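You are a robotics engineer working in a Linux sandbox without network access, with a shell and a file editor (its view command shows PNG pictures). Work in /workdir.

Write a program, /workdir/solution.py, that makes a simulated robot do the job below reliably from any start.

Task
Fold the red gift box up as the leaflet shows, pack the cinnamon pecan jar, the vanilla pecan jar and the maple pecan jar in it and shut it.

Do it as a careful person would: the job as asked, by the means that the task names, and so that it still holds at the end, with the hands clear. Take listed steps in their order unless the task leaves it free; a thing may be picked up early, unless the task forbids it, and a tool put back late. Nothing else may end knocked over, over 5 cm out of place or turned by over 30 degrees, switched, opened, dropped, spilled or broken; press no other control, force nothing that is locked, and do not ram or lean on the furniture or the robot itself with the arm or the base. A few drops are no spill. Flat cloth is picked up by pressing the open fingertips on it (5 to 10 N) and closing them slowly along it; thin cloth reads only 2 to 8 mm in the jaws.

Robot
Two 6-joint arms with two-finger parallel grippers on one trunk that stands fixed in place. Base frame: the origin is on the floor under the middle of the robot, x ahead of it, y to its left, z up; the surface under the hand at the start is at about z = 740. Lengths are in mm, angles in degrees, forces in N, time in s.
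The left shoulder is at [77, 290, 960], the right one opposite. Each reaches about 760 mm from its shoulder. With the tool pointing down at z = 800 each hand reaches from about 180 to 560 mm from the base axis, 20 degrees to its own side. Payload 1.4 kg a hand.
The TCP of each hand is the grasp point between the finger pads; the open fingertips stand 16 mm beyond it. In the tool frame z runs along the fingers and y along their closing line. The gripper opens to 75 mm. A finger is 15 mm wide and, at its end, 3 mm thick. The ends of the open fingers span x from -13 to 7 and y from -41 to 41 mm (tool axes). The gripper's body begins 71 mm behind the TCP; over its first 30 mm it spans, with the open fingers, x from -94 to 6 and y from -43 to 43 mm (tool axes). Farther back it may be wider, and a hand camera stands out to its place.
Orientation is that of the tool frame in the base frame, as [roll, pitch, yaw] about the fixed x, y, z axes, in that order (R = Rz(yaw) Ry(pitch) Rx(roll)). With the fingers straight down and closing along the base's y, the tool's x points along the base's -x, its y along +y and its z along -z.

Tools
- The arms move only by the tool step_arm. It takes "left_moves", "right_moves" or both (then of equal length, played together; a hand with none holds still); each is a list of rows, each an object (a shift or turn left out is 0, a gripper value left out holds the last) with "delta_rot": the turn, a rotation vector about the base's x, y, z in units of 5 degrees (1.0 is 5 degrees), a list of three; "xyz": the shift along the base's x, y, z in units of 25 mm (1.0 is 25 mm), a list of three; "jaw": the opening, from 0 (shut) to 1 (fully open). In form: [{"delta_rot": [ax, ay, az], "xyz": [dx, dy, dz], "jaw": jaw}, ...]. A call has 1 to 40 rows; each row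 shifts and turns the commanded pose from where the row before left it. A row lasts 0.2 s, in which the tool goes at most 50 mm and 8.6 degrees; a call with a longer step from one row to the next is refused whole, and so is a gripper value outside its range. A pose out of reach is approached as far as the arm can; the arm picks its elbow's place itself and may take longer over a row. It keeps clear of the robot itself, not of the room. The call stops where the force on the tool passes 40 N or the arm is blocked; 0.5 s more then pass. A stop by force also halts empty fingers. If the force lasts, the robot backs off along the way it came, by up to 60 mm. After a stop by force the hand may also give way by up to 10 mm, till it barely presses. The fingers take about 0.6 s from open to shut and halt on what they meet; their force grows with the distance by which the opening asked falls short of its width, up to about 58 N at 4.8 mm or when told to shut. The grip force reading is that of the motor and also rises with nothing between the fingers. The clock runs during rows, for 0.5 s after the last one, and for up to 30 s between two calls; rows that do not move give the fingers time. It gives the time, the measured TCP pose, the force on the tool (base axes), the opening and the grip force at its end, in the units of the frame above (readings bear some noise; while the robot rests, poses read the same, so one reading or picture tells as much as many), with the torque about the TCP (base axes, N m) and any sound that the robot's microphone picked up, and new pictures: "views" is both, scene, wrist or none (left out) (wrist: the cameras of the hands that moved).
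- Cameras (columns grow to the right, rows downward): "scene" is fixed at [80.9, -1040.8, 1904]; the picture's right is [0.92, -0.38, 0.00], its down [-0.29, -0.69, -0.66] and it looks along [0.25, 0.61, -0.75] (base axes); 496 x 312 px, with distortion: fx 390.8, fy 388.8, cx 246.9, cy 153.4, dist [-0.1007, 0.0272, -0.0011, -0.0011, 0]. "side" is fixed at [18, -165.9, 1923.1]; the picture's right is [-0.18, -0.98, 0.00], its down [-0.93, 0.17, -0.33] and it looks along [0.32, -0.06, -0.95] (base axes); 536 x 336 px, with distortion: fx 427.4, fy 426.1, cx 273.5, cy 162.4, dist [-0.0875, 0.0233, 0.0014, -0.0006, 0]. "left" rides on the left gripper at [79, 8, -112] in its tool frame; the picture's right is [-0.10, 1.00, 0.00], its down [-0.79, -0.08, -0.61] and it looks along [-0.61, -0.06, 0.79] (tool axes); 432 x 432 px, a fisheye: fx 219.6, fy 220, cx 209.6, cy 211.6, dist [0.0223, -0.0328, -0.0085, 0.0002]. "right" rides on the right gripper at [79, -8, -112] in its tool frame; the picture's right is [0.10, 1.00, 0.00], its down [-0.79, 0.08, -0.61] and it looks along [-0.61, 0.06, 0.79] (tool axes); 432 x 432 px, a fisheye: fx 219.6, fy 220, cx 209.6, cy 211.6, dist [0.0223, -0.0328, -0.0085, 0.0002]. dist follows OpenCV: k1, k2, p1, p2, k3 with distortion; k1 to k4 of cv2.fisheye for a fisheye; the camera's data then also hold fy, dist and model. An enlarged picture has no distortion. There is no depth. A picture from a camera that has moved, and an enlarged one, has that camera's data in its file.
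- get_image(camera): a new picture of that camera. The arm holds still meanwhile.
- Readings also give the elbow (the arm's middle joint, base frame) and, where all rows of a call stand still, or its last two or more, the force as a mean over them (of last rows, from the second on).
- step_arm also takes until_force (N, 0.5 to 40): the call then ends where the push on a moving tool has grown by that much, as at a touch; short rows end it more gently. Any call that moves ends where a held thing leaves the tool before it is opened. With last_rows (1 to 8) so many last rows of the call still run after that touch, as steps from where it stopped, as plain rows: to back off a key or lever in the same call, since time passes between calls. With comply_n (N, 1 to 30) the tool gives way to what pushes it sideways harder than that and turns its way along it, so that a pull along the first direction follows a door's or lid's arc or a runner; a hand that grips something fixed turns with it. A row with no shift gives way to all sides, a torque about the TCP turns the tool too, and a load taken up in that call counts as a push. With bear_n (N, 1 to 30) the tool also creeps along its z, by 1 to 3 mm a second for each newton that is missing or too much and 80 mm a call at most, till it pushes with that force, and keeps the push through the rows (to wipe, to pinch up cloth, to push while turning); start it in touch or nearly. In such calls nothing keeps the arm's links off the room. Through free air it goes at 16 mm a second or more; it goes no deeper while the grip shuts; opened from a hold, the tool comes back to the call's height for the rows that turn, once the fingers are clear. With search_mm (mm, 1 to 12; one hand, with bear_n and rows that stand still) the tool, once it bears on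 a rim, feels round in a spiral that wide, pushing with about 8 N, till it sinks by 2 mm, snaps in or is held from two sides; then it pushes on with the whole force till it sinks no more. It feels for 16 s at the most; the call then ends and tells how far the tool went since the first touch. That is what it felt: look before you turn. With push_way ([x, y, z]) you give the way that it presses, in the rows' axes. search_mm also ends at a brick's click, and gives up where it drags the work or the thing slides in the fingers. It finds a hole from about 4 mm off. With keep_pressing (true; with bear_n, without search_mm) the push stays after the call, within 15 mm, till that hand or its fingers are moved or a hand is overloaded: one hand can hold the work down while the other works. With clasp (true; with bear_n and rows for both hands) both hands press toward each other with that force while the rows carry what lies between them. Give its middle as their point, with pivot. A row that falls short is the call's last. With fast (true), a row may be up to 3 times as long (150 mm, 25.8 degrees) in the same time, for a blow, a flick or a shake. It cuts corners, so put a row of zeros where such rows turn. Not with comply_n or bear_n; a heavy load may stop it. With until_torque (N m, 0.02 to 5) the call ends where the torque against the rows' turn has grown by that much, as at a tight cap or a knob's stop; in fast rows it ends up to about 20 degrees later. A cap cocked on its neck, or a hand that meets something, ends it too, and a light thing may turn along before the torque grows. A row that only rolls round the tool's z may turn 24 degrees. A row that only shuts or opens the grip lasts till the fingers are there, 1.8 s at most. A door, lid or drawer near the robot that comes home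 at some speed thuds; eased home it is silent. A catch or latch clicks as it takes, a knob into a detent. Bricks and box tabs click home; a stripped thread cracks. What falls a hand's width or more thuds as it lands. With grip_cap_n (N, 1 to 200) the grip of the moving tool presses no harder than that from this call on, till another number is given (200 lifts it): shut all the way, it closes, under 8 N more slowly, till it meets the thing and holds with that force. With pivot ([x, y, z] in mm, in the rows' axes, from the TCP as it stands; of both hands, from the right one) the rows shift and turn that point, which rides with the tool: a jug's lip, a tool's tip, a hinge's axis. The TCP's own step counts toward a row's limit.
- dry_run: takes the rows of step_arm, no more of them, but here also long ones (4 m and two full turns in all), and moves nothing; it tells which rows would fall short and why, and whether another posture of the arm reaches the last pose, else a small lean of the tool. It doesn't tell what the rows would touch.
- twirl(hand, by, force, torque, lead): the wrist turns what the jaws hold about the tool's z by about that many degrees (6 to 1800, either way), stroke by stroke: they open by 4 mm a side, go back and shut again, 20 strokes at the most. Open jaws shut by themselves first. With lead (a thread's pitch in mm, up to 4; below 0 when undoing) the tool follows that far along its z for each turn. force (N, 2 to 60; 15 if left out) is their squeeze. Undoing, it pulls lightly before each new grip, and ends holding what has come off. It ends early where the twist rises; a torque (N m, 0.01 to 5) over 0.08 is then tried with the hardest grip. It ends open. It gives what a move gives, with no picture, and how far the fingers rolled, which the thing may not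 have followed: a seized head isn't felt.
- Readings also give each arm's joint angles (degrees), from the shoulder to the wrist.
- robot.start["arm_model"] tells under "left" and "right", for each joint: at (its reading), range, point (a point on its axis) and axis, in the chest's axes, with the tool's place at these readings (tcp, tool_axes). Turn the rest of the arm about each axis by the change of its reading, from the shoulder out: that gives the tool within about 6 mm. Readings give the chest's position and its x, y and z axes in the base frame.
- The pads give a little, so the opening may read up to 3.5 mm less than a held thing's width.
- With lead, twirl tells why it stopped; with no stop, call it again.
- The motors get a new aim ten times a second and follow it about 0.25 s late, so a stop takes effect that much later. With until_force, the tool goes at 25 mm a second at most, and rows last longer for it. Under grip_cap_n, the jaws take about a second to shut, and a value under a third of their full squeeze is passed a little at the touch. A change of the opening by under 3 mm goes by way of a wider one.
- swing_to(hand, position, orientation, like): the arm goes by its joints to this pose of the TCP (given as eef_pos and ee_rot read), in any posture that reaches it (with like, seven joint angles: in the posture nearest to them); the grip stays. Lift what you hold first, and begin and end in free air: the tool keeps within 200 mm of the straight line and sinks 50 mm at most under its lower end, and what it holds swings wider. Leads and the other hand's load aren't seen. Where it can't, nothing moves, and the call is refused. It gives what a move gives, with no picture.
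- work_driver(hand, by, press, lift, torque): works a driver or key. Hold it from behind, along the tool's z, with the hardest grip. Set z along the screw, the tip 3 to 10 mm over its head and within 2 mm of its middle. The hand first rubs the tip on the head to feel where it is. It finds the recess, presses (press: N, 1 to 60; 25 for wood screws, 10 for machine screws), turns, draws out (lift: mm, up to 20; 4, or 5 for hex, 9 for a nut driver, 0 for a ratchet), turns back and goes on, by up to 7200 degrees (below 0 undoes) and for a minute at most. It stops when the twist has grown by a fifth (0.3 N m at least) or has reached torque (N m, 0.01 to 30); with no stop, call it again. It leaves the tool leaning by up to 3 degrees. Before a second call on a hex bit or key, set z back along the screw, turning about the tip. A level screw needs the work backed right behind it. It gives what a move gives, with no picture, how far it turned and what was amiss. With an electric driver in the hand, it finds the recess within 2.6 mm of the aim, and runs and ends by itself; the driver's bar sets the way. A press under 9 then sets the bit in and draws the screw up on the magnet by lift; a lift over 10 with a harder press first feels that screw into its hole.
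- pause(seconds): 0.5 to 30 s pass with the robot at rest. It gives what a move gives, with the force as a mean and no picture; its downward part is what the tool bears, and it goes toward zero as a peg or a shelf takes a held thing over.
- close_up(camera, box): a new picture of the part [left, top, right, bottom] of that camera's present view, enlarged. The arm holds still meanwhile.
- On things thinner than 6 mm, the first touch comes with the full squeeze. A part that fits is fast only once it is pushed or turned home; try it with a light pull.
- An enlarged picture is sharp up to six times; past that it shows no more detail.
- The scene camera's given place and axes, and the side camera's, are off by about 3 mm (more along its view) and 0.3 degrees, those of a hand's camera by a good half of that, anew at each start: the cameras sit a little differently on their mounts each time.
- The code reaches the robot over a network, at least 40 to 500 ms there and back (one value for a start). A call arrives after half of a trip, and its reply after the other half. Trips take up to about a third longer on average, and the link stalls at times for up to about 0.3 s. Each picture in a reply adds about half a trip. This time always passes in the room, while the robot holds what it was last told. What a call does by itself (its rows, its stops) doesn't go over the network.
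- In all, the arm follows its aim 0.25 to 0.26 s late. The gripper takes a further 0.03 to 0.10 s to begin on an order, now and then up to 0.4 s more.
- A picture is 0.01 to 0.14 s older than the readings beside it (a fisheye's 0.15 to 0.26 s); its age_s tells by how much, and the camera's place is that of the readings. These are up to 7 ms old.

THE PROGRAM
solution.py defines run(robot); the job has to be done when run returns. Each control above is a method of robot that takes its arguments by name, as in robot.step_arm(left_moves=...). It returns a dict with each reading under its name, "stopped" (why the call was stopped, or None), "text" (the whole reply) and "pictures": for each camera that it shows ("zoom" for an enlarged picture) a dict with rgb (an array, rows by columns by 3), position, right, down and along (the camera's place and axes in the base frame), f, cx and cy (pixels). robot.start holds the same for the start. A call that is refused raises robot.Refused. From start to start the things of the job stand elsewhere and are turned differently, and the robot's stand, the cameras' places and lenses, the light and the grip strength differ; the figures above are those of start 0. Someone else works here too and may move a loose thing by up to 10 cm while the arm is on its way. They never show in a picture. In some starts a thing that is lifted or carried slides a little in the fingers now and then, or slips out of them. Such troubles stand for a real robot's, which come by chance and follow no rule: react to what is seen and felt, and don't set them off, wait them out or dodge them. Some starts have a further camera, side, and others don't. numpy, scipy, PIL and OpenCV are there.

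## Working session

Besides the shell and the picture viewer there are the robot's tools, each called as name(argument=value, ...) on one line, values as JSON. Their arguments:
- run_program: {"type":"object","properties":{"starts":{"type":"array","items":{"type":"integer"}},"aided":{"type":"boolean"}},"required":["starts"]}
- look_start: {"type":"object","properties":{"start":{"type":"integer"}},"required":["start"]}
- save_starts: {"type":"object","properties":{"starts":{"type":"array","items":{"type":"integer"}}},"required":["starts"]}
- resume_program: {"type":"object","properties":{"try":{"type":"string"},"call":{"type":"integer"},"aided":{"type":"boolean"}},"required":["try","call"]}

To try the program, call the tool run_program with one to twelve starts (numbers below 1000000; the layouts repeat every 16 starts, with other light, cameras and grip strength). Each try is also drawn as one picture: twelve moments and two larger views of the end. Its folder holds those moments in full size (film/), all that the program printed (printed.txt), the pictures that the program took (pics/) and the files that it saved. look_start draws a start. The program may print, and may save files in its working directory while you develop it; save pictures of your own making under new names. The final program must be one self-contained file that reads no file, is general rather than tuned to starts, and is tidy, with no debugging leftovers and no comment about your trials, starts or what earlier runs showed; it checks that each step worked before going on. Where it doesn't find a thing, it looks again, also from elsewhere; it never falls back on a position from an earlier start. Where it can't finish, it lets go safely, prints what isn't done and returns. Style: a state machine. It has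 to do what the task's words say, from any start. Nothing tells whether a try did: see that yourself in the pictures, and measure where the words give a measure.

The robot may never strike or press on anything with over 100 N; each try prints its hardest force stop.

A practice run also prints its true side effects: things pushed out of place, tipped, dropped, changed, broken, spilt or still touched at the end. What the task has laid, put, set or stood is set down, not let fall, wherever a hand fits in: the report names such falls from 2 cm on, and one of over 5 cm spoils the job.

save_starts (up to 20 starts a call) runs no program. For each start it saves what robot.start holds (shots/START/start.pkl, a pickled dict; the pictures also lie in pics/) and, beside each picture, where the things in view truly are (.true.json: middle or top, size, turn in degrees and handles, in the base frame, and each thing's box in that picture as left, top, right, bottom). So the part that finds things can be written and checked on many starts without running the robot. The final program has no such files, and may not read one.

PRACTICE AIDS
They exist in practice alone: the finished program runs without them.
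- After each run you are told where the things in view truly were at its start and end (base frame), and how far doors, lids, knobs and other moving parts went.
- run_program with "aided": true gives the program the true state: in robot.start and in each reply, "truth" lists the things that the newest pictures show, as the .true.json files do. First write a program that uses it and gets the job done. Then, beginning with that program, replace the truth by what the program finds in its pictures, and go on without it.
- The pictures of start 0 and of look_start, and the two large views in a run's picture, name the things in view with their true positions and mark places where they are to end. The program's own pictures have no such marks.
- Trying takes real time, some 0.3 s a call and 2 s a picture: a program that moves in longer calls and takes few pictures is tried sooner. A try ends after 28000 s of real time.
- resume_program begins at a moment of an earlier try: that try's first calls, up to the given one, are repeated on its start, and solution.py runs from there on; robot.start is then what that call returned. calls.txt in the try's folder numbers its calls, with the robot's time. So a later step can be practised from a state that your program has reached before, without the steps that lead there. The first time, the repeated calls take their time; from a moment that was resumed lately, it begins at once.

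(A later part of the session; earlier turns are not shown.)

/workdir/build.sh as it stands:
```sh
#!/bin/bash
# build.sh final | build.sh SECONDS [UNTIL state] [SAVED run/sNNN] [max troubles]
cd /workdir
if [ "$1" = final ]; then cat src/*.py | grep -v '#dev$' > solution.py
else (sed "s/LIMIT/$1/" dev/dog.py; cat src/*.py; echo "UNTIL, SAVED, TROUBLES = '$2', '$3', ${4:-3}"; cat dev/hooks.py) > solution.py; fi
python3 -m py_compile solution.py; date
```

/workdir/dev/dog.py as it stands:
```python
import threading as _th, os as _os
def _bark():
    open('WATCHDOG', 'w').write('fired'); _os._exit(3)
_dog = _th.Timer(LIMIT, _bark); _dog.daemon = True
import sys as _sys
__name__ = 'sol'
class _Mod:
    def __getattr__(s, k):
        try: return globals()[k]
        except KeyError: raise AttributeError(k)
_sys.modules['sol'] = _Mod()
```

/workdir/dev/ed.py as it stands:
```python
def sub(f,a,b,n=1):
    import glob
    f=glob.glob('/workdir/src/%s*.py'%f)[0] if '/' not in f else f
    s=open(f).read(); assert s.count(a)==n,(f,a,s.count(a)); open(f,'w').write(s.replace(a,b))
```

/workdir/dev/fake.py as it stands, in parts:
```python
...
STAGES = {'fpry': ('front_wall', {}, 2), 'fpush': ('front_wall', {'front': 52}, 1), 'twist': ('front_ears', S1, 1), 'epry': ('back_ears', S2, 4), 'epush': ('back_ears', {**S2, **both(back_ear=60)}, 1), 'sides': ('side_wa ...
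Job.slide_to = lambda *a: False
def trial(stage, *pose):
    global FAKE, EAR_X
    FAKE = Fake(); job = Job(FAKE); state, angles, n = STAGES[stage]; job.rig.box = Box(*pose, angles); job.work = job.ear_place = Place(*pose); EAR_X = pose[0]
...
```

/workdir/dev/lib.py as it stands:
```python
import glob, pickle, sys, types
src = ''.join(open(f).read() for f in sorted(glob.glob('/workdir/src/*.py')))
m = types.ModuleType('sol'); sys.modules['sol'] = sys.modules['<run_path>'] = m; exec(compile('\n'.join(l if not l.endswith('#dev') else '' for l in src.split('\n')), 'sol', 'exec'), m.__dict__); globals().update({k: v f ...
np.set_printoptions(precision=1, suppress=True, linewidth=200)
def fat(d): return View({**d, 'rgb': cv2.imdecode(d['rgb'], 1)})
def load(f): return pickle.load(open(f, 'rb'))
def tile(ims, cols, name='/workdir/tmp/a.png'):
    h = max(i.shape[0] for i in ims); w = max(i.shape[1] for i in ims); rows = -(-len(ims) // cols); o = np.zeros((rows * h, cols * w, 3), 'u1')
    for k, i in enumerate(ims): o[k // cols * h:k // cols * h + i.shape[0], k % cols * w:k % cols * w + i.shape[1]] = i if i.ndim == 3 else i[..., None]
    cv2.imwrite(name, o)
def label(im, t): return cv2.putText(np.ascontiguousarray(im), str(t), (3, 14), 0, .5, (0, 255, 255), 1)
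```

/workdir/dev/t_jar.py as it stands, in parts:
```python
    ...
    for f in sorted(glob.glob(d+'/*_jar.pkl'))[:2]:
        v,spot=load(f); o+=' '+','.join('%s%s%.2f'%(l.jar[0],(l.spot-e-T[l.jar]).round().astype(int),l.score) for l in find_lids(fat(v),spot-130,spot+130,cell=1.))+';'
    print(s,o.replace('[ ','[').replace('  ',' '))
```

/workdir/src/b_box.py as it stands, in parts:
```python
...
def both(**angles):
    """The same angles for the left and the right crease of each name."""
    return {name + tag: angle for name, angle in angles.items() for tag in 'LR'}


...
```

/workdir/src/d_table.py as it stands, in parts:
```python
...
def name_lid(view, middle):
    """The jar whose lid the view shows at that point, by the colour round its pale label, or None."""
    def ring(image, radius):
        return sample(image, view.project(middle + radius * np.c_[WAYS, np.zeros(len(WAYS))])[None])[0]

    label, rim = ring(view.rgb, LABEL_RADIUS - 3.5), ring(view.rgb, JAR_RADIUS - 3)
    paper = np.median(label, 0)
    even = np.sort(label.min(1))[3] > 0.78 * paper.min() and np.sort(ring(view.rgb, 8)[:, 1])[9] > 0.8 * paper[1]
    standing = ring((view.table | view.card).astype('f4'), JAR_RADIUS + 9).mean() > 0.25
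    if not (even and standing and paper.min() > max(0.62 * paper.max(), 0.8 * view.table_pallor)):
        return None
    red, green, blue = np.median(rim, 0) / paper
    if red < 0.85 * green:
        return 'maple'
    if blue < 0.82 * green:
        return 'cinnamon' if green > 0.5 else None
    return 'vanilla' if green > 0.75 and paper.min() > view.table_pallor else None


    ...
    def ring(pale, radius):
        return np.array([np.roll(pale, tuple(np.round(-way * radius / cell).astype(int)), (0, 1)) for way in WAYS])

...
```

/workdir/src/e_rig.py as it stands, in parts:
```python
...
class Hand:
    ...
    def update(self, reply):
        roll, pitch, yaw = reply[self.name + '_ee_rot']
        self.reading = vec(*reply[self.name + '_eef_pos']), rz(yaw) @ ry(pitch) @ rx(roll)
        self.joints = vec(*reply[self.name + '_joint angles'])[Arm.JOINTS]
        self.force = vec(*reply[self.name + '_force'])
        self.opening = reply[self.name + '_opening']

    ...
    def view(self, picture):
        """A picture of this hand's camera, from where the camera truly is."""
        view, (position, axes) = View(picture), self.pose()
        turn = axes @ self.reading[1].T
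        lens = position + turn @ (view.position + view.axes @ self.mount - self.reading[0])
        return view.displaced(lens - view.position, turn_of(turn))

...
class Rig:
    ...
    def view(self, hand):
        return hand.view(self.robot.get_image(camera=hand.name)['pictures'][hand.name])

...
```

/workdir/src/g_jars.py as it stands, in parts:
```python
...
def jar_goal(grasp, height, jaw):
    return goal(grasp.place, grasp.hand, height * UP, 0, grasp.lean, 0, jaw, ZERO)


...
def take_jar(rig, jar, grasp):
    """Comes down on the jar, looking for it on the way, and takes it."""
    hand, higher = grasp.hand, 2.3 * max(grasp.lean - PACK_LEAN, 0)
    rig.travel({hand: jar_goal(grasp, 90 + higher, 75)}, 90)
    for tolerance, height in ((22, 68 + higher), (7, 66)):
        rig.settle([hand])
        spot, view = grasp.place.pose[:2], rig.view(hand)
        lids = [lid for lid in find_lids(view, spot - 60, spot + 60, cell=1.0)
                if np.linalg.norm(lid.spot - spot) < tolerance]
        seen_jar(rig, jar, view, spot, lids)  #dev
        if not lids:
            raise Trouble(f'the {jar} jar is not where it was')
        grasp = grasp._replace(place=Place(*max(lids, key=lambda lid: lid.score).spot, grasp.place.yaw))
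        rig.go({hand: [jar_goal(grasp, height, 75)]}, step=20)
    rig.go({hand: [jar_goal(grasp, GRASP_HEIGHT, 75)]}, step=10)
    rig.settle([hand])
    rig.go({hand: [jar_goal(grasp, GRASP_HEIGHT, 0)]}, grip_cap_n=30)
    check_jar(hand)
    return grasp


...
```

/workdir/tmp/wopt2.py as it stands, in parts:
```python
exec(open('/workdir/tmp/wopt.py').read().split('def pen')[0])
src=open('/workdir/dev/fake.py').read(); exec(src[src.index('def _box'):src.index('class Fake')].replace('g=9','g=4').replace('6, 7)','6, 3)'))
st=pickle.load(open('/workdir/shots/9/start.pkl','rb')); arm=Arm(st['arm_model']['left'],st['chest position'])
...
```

```bash
cd /workdir && python3 - <<'EOF'
import sys; sys.path.insert(0,'dev')
from ed import sub
sub('d',"return 'vanilla' if green > 0.75 and paper.min() > view.table_pallor else None","return 'vanilla' if green > 0.75 and ring(view.table.astype('f4'), 12).mean() < 0.5 else None")
sub('dev/t_jar.py',"[:2]:","[:6]:"); sub('dev/t_jar.py',"spot-130,spot+130","spot-60,spot+60")
EOF
python3 dev/t_jar.py '067*' '068*' '069*' '073*' | cut -c1-230
```

```text
9  c 4/1.33 [-3 3] v 3/0.76 [-5 6] m 2/0.28 [-2 -6] | v[-2 -1]0.26; m[-2 -3]0.52;
0  c 3/0.77 [-3 5] v 2/0.30 [-5 2] m 1/0.14 [0 -4] | c[-2 1]0.46; c[-1 0]0.46;
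1  c 2/0.39 [-2 8] v 3/0.69 [-3 7] m 2/0.65 [1 2] |
12  c 3/1.10 [-1 1] v 3/0.38 [0 0] m 1/0.14 [0 -4] |
13  c 3/1.27 [-3 3] v 2/0.36 [-3 3] m 1/0.15 [-1 -2] | c[-3 1]0.48; c[-3 4]0.48; c[-3 2]0.49; c[-2 3]0.48;
15  c 4/1.44 [0 4] v 3/0.77 [0 5] m 2/0.66 [1 -1] | c[-1 1]0.47; c[0 2]0.46; c[1 1]0.47; c[0 1]0.47;
2  c 4/0.99 [-3 4] v 3/0.64 [-4 5] m 3/0.90 [4 -4] | c[1 -1]0.46; c[1 1]0.45; c[3 -3]0.47;
3  c 3/0.84 [-6 4] v 1/0.16 [-4 4] m 3/1.38 [2 -1] | v[-3 2]0.25; m[4 0]0.51; m[5 2]0.49; m[5 0]0.50;
4  c 3/0.98 [-1 2] v 3/0.95 [-1 2] m 2/0.61 [-2 -4] | c[0 3]0.49; c[3 1]0.50; c[0 3]0.49; c[2 2]0.49;
5  c 3/1.18 [1 1] v 2/0.15 [2 3] m 3/0.35 [-1 -2] | m[-1 2]0.51;
6  c 3/0.80 [-1 2] v 3/0.77 [-1 2] m 2/0.59 [2 -2] |
7  c 4/1.16 [-4 4] v 3/0.59 [-6 5] m 3/0.73 [0 -2] | ;
8  c 3/1.32 [-4 3] v 2/0.57 [-4 6] m 2/0.31 [2 1] | c[-3 0]0.48; c[-3 2]0.49; c[-4 0]0.49; c[-3 0]0.49;
1  c 1/0.22 [0 3] v 3/0.70 [-3 6] m 2/0.64 [1 1] | ; ; ;
12  c 3/1.08 [-1 1] v 3/0.38 [-1 -1] m 1/0.14 [0 -5] | m[0 -3]0.16;
4  c 3/0.96 [-1 2] v 2/0.63 [0 1] m 2/0.62 [-1 -4] | c[5 16]0.48; v[0 2]0.19;
7  c 4/1.19 [-3 3] v 3/0.61 [-5 4] m 3/0.73 [0 -2] | m[1 -2]0.52;
9  c 4/1.36 [-3 4] v 3/0.76 [-5 7] m 2/0.28 [-1 -6] | v[-2 -1]0.28; m[-2 -2]0.52;
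1  c 1/0.23 [1 3] v 3/0.70 [-3 7] m 2/0.63 [0 1] | c[8 -1]0.44; c[9 -3]0.41; v[-5 6]0.30; v[-4 5]0.26;
12  c 3/1.09 [-1 1] v 3/0.38 [0 0] m 1/0.13 [-1 -4] | m[-1 -3]0.16; m[-1 -3]0.15; c[7 9]0.48; c[6 9]0.45; c[-62 -64]0.47; c[-63 -64]0.45;
2  c 3/0.81 [-3 4] v 3/0.64 [-4 5] m 3/0.90 [4 -3] | c[1 0]0.46; c[2 -1]0.44; c[-43 192]0.48; c[-43 191]0.45; v[2 4]0.27; v[2 2]0.23;
4  c 3/0.99 [-1 3] v 2/0.64 [0 2] m 2/0.60 [-2 -3] | c[-1 3]0.49; c[1 2]0.47; v[0 2]0.21; v[-1 1]0.13; v[-1 1]0.22; v[0 1]0.10;
7  c 4/1.17 [-3 3] v 3/0.60 [-5 4] m 3/0.74 [0 -3] | m[1 -3]0.51; m[2 -3]0.52;
9  c 4/1.36 [-3 4] v 3/0.76 [-5 7] m 2/0.55 [-3 -7] | v[-2 -1]0.29; v[-1 -1]0.23; m[-2 -2]0.52; m[-3 -2]0.47; c[5 2]0.47; c[5 2]0.44;
```

```bash
cd /workdir && python3 - <<'EOF'
import sys; sys.path.insert(0,'dev')
from ed import sub
sub('g',"jar_goal(grasp, 90 + higher, 75)}","jar_goal(grasp, 95 + higher, 75)}"); sub('g',"(22, 68 + higher), (7, 66)","(25, 75 + higher), (7, 66)")
sub('dev/fake.py',"Job.slide_to = lambda *a: False","""Job.slide_to = lambda *a: False
S5 = {**S4, 'back': 83, 'front': 86, **both(outer=90, top=80, inner=99)}; S6 = {**S5, **both(wing=93)}
STAGES.update(wings=('fold_wings', S5, 2), flap=('shut_lid', S6, 1), tuck=('shut_lid', {**S6, 'flap': 55}, 1), press=('shut_lid', {**S6, 'flap': 80, 'lid': 85}, 1))""")
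EOF
cd dev; python3 fake.py wings,flap,tuck,press 408,425,442 -28,0,28 0; python3 fake.py wings 380,480 -80,80 20; cd ..; ./build.sh 2700 "" "" 4
```

```text
wings yaw 0 x 408 -28: hands=20(arms@3) | 0: hands=20(arms@3) | 28: hands=20(arms@3)
wings yaw 0 x 425 -28: hands=20(arms@3) | 0: hands=20(arms@3) | 28: hands=20(arms@3)
wings yaw 0 x 442 -28: hands=20(arms@3) | 0: hands=20(arms@3) | 28: hands=20(arms@3)
flap yaw 0 x 408 -28: hands=17(lhand/arm@7) | 0: hands=15(lhand/arm@7) | 28: hands=13(lhand/arm@7)
flap yaw 0 x 425 -28: hands=18(lhand/arm@7) | 0: hands=16(lhand/arm@7) | 28: hands=14(lhand/arm@7)
flap yaw 0 x 442 -28: hands=19(lhand/arm@7) | 0: hands=17(lhand/arm@7) | 28: hands=15(lhand/arm@7)
tuck yaw 0 x 408 -28: miss=-4(L@1) | 0: ok | 28: ok
tuck yaw 0 x 425 -28: miss=-13(L@1) joint=4(l3@2) | 0: miss=-5(L@1) | 28: ok
tuck yaw 0 x 442 -28: miss=-27(L@1) joint=0(l3@9) | 0: miss=-13(L@1) joint=3(l3@2) | 28: miss=-17(L@1) joint=4(l3@2)
press yaw 0 x 408 -28: ok | 0: ok | 28: ok
press yaw 0 x 425 -28: joint=4(l3@4) | 0: ok | 28: ok
press yaw 0 x 442 -28: miss=-3(L@4) joint=0(l3@4) | 0: ok | 28: ok
wings yaw 20 x 380 -80: beam=0(lcamera@3) hands=20(arms@11) | 80: beam=0(lcamera@3) hands=20(arms@11)
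wings yaw 20 x 480 -80: hands=20(arms@11) | 80: hands=20(arms@11)
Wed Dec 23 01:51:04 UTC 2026
```

```bash
cd /workdir; wc -l src/*.py solution.py; cat build.sh; cat src/h_lid.py
```

```text
   107 src/a_geometry.py
   158 src/b_box.py
   206 src/c_vision.py
   117 src/d_table.py
   292 src/e_rig.py
   325 src/f_fold.py
   128 src/g_jars.py
   129 src/h_lid.py
   333 src/i_job.py
  1902 solution.py
  3697 total
#!/bin/bash
# build.sh final | build.sh SECONDS [UNTIL state] [SAVED run/sNNN] [max troubles]
cd /workdir
if [ "$1" = final ]; then cat src/*.py | grep -v '#dev$' > solution.py
else (sed "s/LIMIT/$1/" dev/dog.py; cat src/*.py; echo "UNTIL, SAVED, TROUBLES = '$2', '$3', ${4:-3}"; cat dev/hooks.py) > solution.py; fi
python3 -m py_compile solution.py; date
# ---------------------------------------------------------------- the lid

def crease_wings(rig, place):
    """Clamps both wings of the standing lid, bends them in and takes the box to the place by them."""
    box = rig.box
    leaning = 98 - box['back']

    def grip(hand, wing, lid, jaw=0, withdrawn=0, at=place):
        name = 'wing' + hand.tag
        lean = frames({'back': box['back'], 'lid': max(lid, leaning * (1 - wing / 90)), name: wing})[name][0]
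        tilt = np.interp(wing, (60, 95), (36, 30))
        axes = at.axes @ lean @ ry(90) @ rx(-tilt * hand.side) @ rz(-90 * hand.side) @ DOWN
        point = panel_point(name, (196, 133 * hand.side, 0), back=box['back'], lid=lid, **{name: wing})
        return Goal(at.world(point) - (16 + withdrawn) * axes[:, 2], axes, jaw, ZERO)

    start = {hand: box['wing' + hand.tag] for hand in rig.hands}
    rig.approach({hand: grip(hand, start[hand], box['lid'], 40, 30, box) for hand in rig.hands}, 150)
    rig.go({hand: [grip(hand, start[hand], lid, jaw, 0, box)
                   for lid, jaw in ((box['lid'], 40), (box['lid'], 20), (box['lid'], 12), (leaning, 12), (leaning, 0))]
            for hand in rig.hands}, grip_cap_n=200)
    check_grip(rig.hands, 'wings')
    rig.go({hand: [grip(hand, wing, np.interp(wing, (0, 50), (leaning, 7)))
                   for wing in [*np.linspace(start[hand], 100, 13), 80, 60]]
            + [grip(hand, 56, 4, 30)] * 3 + [grip(hand, 56, 4, 30, 35)] for hand in rig.hands})
    rig.box = box.moved(place.pose)


def squeeze_wings(rig):
    """Pushes the open fingers over the wings' creases and squeezes the wings flat against the lid."""
    box = rig.box

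    def fork(hand, y, jaw, gap, force=0):
        point = panel_point('lid', (188, y, -HALF_CARD - gap), back=box['back'], lid=box['lid'])
        return goal(box, hand, point, 57, 0, -90, jaw, (0, max(jaw, 12) / 2, 16), vec(0, -force, 0))

    def play(*steps, **options):
        rig.go({hand: [fork(hand, *step) for step in steps] for hand in rig.hands}, **options)

    play((165, 36, 9), (145, 36, 9))
    rig.aim(rig.hands)
    play((115, 36, 9), (92, 42, 7, 4), (70, 40, 0, 4), step=10)
    play((65, 30, 0, 2), (62, 20, 0, 1), *[(62, 8, 0)] * 3)
    tell(rig, 'squeezed')  #dev
    play((64, 25, 0), (75, 40, 2), (100, 44, 5), (160, 44, 5))


def crease_flap(rig, top=110):
    """Bends the tuck flap over with the left hand while the right one holds the box."""
    hand, holder = rig.left, rig.right
    take_walls(rig, [holder])
    box = rig.box
    back, lid, rest = box['back'], box['lid'], rest_angle(top)
    first = max(104 - back - lid, box['flap'])

    def grip(lid, flap, jaw=0, withdrawn=0, aside=0, load=0):
        lean = frames({'back': back, 'lid': lid, 'flap': max(flap, first)})['flap'][0]
        axes = box.axes @ lean @ ry(90) @ rx(-np.interp(flap, (20, 70), (30, 18))) @ rz(-90) @ DOWN
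        point = panel_point('flap', (270, 40 + aside, 0), back=back, lid=lid, flap=flap)
        cos, sin = cos_sin(back + lid)
        return Goal(box.world(point) - (16 + withdrawn) * axes[:, 2], axes, jaw, load * box.axes @ vec(sin, 0, -cos))

    rig.go({hand: [grip(lid, box['flap'], 44, 35, 100), grip(lid, box['flap'], 44, 35)]})
    rig.aim([hand])
    rig.go({hand: [grip(lid, box['flap'], 44), grip(lid, box['flap'], 20), grip(lid, first, 10), grip(lid, first)]},
           grip_cap_n=200)
    check_grip([hand], 'tuck flap')
    laid_back = 170 - back - top
    rig.go({hand: [grip(np.interp(flap, (first, 60, top), (lid, 0, laid_back)), flap, load=flap / 60)
                   for flap in np.linspace(first, top, 12)]})
    tell(rig, 'flap top', hand)  #dev
    returning = zip(np.linspace(laid_back, 14, 6), np.interp(range(6), (0, 4), (top, rest + 3)))
    rig.go({hand: [grip(*angles) for angles in returning] + [grip(8, rest, 30)] * 3
            + [grip(8, rest, 30, 35), grip(8, rest - 30, 30, 45, 130)]})
    leave_walls(rig, [holder])


def step_aside(rig, hand):
    rig.go({hand: [goal(MIDDLE, hand, (-60, 330, 200), 15, 0, -70)]})


def lid_spot(box, lid):
    return panel_point('lid', (188, 0, -HALF_CARD), back=box['back'], lid=lid)


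def press_lid(rig, hand, start):
    """Presses the lid home with the rear one of the open fingers."""
    box = rig.box

    def press(lid, force):
        return goal(box, hand, lid_spot(box, lid), 10, 5, -90, 75, (0, 37.5, 16), -force * UP)

    rig.go({hand: [press(start, 2)] * 2})
    tell(rig, 'flap free', hand)  #dev
    rig.go({hand: [press(lid, 4) for lid in arc(start, 180 - box['back'], step=5)]})
    tell(rig, 'pressed', hand)  #dev
    rig.shift([hand], 160 * UP, push=ZERO)


def tuck(rig, hand, bend):
    """Pushes the open fingers over the flap's crease till it has that bend, and lowers it into the box."""
    box = rig.box
    back, lid, flap = box['back'], box['lid'], box['flap']

    def fork(lid, flap, gap=0):
        proud = HALF_CARD + gap + 3 * (lid + flap < 90)
        front = panel_point('flap', (275, 0, -proud), back=back, lid=lid, flap=flap)
        span = lid_spot(box, lid) - front
        jaw = min(np.linalg.norm(span), 54)
        lean = max(np.degrees(np.arctan2(span[2], span[0])), np.interp(flap, (0, 70), (18, 4)))
        cos, sin = cos_sin(180 - back - lid - flap)
        load = crease_moment(175, flap) / 50 * np.interp(flap, (80, 100), (1, 0))
        return goal(box, hand, front, np.interp(lid + flap, (80, 170), (28, 12)), lean, -90, jaw, (0, -jaw / 2, 16),
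                    -load * vec(sin, 0, cos))

    ready = fork(lid, flap, 15)._replace(push=ZERO)
    rig.go({hand: [ready._replace(position=ready.position + offset)
                   for offset in (box.axes @ vec(-30, 190 * hand.side, 10), 12 * UP, ZERO)]})
    rig.aim([hand])
    rig.go({hand: [fork(*angles) for angles in np.linspace((lid, flap), (lid + 6, 95), 7)[1:]]})
    rig.go({hand: [fork(lid + 6, angle) for angle in (98, bend, bend)]})
    rig.settle([hand])
    tell(rig, 'forked', hand)  #dev
    entered = 160 - back
    rig.go({hand: [fork(angle, bend) for angle in arc(lid + 6, entered - 15, step=12)]})
    tell(rig, 'lowered', hand)  #dev
    rig.go({hand: [fork(angle, bend) for angle in arc(entered - 15, entered, step=5)]})
    press_lid(rig, hand, entered)
```

```bash
cd /workdir; cat src/i_job.py
```

```text
# ---------------------------------------------------------------- the state machine

class Job:
    """Each state checks what the last look showed, does one thing, looks, and names the next state."""
    # state: (what is not done if it fails, how often it may run, the creases that it moves)
    STATES = {
        'find_blank': ('finding the box', 3, ()),
        'map_table': ('finding the jars', 3, ()),
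        'clear_jars': ('putting the jars out of the way', 9, ()),
        'place_blank': ('bringing the blank to the work place', 9, ()),
        'front_wall': ('raising the front wall', 16, ('front', *both(front_ear=0))),
        'front_ears': ('folding the front ears in', 6, ('front', *both(front_ear=0))),
        'back_ears': ('folding the back ears in', 22, (*both(back_ear=0),)),
        'side_walls': ('raising the side walls', 14, (*both(outer=0, inner=0),)),
        'lock_left': ('locking the left wall', 6, ('back', *both(outer=0, inner=0))),
        'lock_right': ('locking the right wall', 4, ('outerR', 'innerR')),
        'pack_jars': ('packing the jars', 12, ()),
        'fold_wings': ('folding the lid wings in', 8, ('lid', *both(wing=0))),
        'shut_lid': ('shutting the lid', 9, ('lid', 'flap')),
    }

    def __init__(self, robot):
        self.rig = Rig(robot)
        self.table = self.work = None
        self.jars, self.packed = {}, {}
        self.visits = Counter()

    def find_blank(self):
        """Finds the blank, and learns the hands' errors by looking at it from several postures."""
        rig = self.rig
        rig.go({hand: [goal(Place(0, 0, 0), hand, (340, 110 + 40 * self.visits['find_blank'], 190), jaw=75)]
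                for hand in rig.hands})
        fixed, views = rig.fixed_views(), [rig.view(hand) for hand in rig.hands]
        box = search_box(fixed + views, Box(0, 0, 0))
        fit = fit_outline([align_view(view, box) for view in views] + fixed, box, spreads(box, 20),
                          [(15, 5)] * 2 + [(3, 0.3)] * len(fixed), (16, 12, 8, 5, 3, 3))
        if min(fit.hits[:2]) < 80:
            raise Trouble('the blank is not to be seen')
        for hand, *sighting in zip(rig.hands, views, fit.views, fit.covariances):
            hand.learn(*sighting)
        seen(rig, rig.hands, views, box, fit, [1, 1], 20, ())  #dev
        rig.box = fit.box
        middle = Place(0, rig.box.world((60, 0, 0))[1] / 2, 0)
        for point, *attitude in (((330, 100, 80), 30, 0, -50), ((400, 130, 80), 10, 30, 20),
                                 ((280, 150, 80), -15, -15, -20), ((330, 140, 80), 0, 0, -80)):
            rig.go({hand: [goal(middle, hand, point, *attitude)] for hand in rig.hands})
            views = [rig.view(hand) for hand in rig.hands]
            if rig.measure(rig.hands, views, rig.box, 0, view_spread=(10, 3)) is None:
                raise Trouble('the blank is not where it was')
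        return 'map_table'

    def survey(self):
        """Views of the whole table from above; the stands change from one survey to the next."""
        rig, views = self.rig, []
        self.visits['survey'] += 1
        shift = (0, 35, -35)[self.visits['survey'] % 3 - 1]
        for point, *attitude in (((370, 230 + shift, 215), 0, 18, 0), ((330, 400 + shift, 200), 0, 0, -20),
                                 ((430, 340 - shift, 200), 10, 15, -50)):
            rig.go({hand: [goal(Place(0, 0, 0), hand, point, *attitude, jaw=75)] for hand in rig.hands})
            views += [rig.view(hand) for hand in rig.hands]
        self.jars = {jar: spot for jar, spot in find_jars(views).items() if jar not in self.packed}
        surveyed(self, views)  #dev
        return views

    def map_table(self):
        views = self.rig.watch() + self.survey()
        if len(self.jars) < len(JARS):
            return 'map_table'
        views += self.rig.fixed_views()
        self.table = TableMap(views, self.rig.box, self.jars)
        self.work = choose_work_place(self.table)
        mapped(self, views)  #dev
        return 'clear_jars'

    def jar_setting(self, jar):
        """The hand on a jar's side, the jar's spot and those of the other jars on the table."""
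        spot = self.jars[jar]
        others = [other for name, other in self.jars.items() if name != jar]
        return self.rig.left if spot[1] > 0 else self.rig.right, spot, others

    def put_aside(self, jar, poses):
        hand, spot, others = self.jar_setting(jar)
        take, put = plan_parking(self.rig, hand, spot, self.table, others, poses)
        note('park', jar, take.place.pose, put.place.pose, take.lean)  #dev
        del self.jars[jar]
        park_jar(self.rig, jar, take, put, self.table, others)
        self.jars[jar] = put.place.pose[:2]
        step_aside(self.rig, hand)

    def clear_jars(self):
        if len(self.jars) < len(JARS):
            self.survey()
            return 'clear_jars'
        poses = plan_slide(self.table, self.rig.box, self.work)
        for jar in JARS:
            hand, spot, others = self.jar_setting(jar)
            if in_the_way([spot], poses)[0] or not plan_grasp(self.rig, hand, spot, PACK_LEAN, self.table, others):
                self.put_aside(jar, poses)
                return 'clear_jars'
        self.rig.watch()
        return 'place_blank'

    def slide_to(self, place, tolerance=(22, 25, 8)):
        """Slides the blank toward the place unless it lies there, and tells whether it did."""
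        rig = self.rig
        if (np.abs(rig.box.pose - place.pose) < tolerance).all():
            return False
        slide_blank(rig, plan_slide(self.table, rig.box, place))
        rig.watch()
        return True

    def place_blank(self):
        return 'place_blank' if self.slide_to(self.work, (12, 15, 6)) else 'front_wall'

    def make_room(self, hand):
        """Takes the other hand out of this one's way."""
        other = self.rig.other(hand)
        self.rig.travel({other: goal(self.rig.box, other, (0, 275, 110), 10)}, 110)

    def front_wall(self):
        rig, hinge = self.rig, front_hinge(self.rig, np.interp(self.rig.box.x, (410, 450), (3, 10)))
        if hinge.angle > 83 - 2 * self.visits['push_over']:
            return 'front_ears'
        if self.slide_to(self.work):
            pass
        elif hinge.angle < 12:
            self.make_room(hinge.hand)
            pry(rig, [hinge], 40)
        elif hinge.angle < 38:
            self.make_room(hinge.hand)
            clamp(rig, [hinge])
            bend_up(rig, hinge)
        else:
            holder = rig.other(hinge.hand)
            rig.approach({holder: goal(rig.box, holder, (38, 62, 13), 20, 10)}, 90)
            rig.land([holder], 10, 27)
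            self.visits['push_over'] += 1
            push_over(rig, [front_hinge(rig, 20)], 158, 18)
            rig.watch({'front': 84, **both(front_ear=-25)})
        return 'front_wall'

    def front_ears(self):
        if self.rig.box.least('front_ear') > 72:
            return 'back_ears'
        if not self.slide_to(self.work, (45, 35, 8)):
            twist_front_ears(self.rig, ear_place(self.work))
            self.rig.watch({'front': self.rig.box['front'], **both(front_ear=85)})
        return 'front_ears'

    def back_ears(self):
        rig = self.rig
        if rig.box.least('back_ear') > 80:
            return 'side_walls'
        hinges = [ear_hinge(rig, hand, 22) for hand in rig.hands]
        hinge = next((hinge for hinge in hinges if hinge.angle < 40), None)
        if self.slide_to(ear_place(self.work)):
            pass
        elif not hinge:
            push_over(rig, hinges, 172)
            rig.watch(both(back_ear=95))
        elif hinge.angle < 12:
            hinge = ear_hinge(rig, hinge.hand, 12, crossed=hinge.hand.side * rig.box.y < -65)
            self.make_room(hinge.hand)
            pry(rig, [hinge], 90)
        else:
            self.make_room(hinge.hand)
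            clamp(rig, [hinge])
            bend_up(rig, hinge)
        return 'back_ears'

    def side_walls(self):
        rig = self.rig
        hinges = [side_hinge(rig, hand) for hand in rig.hands if rig.box['outer' + hand.tag] < 20]
        flat = [hinge for hinge in hinges if hinge.angle < 12]
        if self.slide_to(ear_place(self.work), (30, 30, 8)):
            pass
        elif flat:
            pry(rig, flat, 90)
        elif hinges:
            clamp(rig, hinges)
            bend_sides(rig, hinges)
            rig.watch(both(outer=38, inner=22))
        else:
            return 'lock_left'
        return 'side_walls'

    def lock(self, hand):
        """Locks that hand's side while the other hand holds the box."""
        rig = self.rig
        roll_side(rig, hand)
        folds = {'outer': 90, 'top': 80, 'inner': 99, 'front_ear': 89.5, 'back_ear': 89.5}
        rig.box = rig.box.folded({'front': 87, 'back': 83, **{name + hand.tag: folds[name] for name in folds}})
        leave_walls(rig, rig.hands)
        rig.watch({name: rig.box[name] for name in ('back', 'outerL', 'outerR')})

    def lock_left(self):
        if self.rig.box['outerL'] > 80:
            return 'lock_right'
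        if not self.slide_to(ear_place(self.work), (30, 30, 8)):
            raise_back_wall(self.rig, MIDDLE)
            self.rig.glance([self.rig.left], {})
            self.lock(self.rig.left)
        return 'lock_left'

    def lock_right(self):
        if self.rig.box['outerR'] > 80:
            return 'pack_jars'
        take_walls(self.rig, [self.rig.left])
        carry(self.rig, [self.rig.left], MIDDLE)
        self.rig.glance(self.rig.hands, {})
        self.lock(self.rig.right)
        return 'lock_right'

    def centre_box(self):
        """Takes the standing box back to the middle if it has left it, and tells whether it had."""
        rig = self.rig
        if (np.abs(rig.box.pose - MIDDLE.pose) < (18, 30, 7)).all():
            return False
        take_walls(rig, rig.hands)
        carry(rig, rig.hands, MIDDLE)
        leave_walls(rig, rig.hands)
        rig.watch()
        return True

    def jars_inside(self, views):
        """The jars that stand in the box, each with its place across it."""
        box = self.rig.box
        lids = [lid for view in views
                for lid in find_lids(view, box.pose[:2] - 130, box.pose[:2] + 130, JAR_HEIGHT + 3, 1.5)]
        places = {lid.jar: box.local((*lid.spot, TABLE)) for lid in sorted(lids, key=lambda lid: lid.score)}
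        note('inside', places)  #dev
        return {jar: place[1] for jar, place in places.items() if abs(place[0]) < 38 and abs(place[1]) < 78}

    def pack_jars(self):
        rig = self.rig
        waiting = [jar for jar in JARS if jar not in self.packed]
        if not waiting:
            return 'fold_wings'
        jar = waiting[0]
        if jar not in self.jars:
            self.survey()
        elif not self.centre_box():
            hand, spot, others = self.jar_setting(jar)
            grasp = plan_grasp(rig, hand, spot, PACK_LEAN, self.table, others)
            step_aside(rig, rig.other(hand))
            if grasp:
                free = [slot for slot in SLOTS if all(abs(slot - taken) > 28 for taken in self.packed.values())]
                del self.jars[jar]
                pack_jar(rig, jar, grasp, min(free, key=lambda slot: hand.side * slot))
            else:
                self.put_aside(jar, [rig.box.pose])
        self.packed.update(self.jars_inside(rig.watch()))
        return 'pack_jars'

    def fold_wings(self):
        rig = self.rig
        if rig.box.least('wing') > 85:
            return 'shut_lid'
        if self.centre_box():
            return 'fold_wings'
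        if rig.box.least('wing') < 38:
            crease_wings(rig, MIDDLE)
            rig.watch({'lid': 2, **both(wing=47)})
        else:
            squeeze_wings(rig)
            rig.watch({'lid': 2, **both(wing=93)})
        return 'fold_wings'

    def shut_lid(self):
        rig, box = self.rig, self.rig.box
        slope = 180 - box['back'] - box['lid']
        if slope < 6 and box['flap'] > 70:
            return 'done'
        if slope < 22 and box['flap'] > 70:
            step_aside(rig, rig.right)
            press_lid(rig, rig.left, box['lid'] - 25)
            rig.watch({'lid': 96, 'flap': 82})
        elif self.centre_box():
            pass
        elif box['flap'] < 42:
            crease_flap(rig)
            rig.watch({'lid': 2, 'flap': 55})
        else:
            step_aside(rig, rig.right)
            self.visits['tuck'] += 1
            tuck(rig, rig.left, 97 + 4 * self.visits['tuck'])
            rig.watch({'lid': 96, 'flap': 82})
        return 'shut_lid'

    def let_go(self):
        """Sets down a jar that a hand still holds, opens the fingers and draws the hands back."""
        rig = self.rig
        for hand in rig.hands:
            try:
                if hand.goal.jaw == 0 and hand.opening > 36:
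                    rig.shift([hand], (TABLE + GRASP_HEIGHT - hand.goal.position[2]) * UP, step=8, until_force=12)
            except Trouble:
                pass
            try:
                rig.shift([hand], jaw=min(hand.opening + 16, 75), push=ZERO, grip_cap_n=200)
                rig.shift([hand], 15 * UP - 35 * hand.goal.axes[:, 2], step=15)
            except Trouble:
                pass

    def recover(self, state):
        """After a trouble: lets go and looks at the box afresh."""
        self.let_go()
        if self.rig.box and state != 'find_blank':
            self.rig.watch({name: self.rig.box[name] for name in self.STATES[state][2]})

    def run(self, state='find_blank'):
        """Runs the states; gives the one that could not be finished, or 'done'."""
        troubled = False
        while state != 'done' and self.visits[state] < self.STATES[state][1]:
            enter(self, state, troubled)  #dev
            self.visits[state] += 1
            try:
                if troubled:
                    self.recover(state)
                state, troubled = getattr(self, state)(), False
            except (Trouble, self.rig.robot.Refused) as trouble:
                print(f'{self.STATES[state][0]}: {trouble}')
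                troubled = True
        if troubled:
            self.let_go()
        return state


def run(robot):
    state = Job(robot).run()
    if state != 'done':
        steps = [step for step, _, _ in Job.STATES.values()]
        print('Not done:', ', '.join(steps[list(Job.STATES).index(state):]))
```

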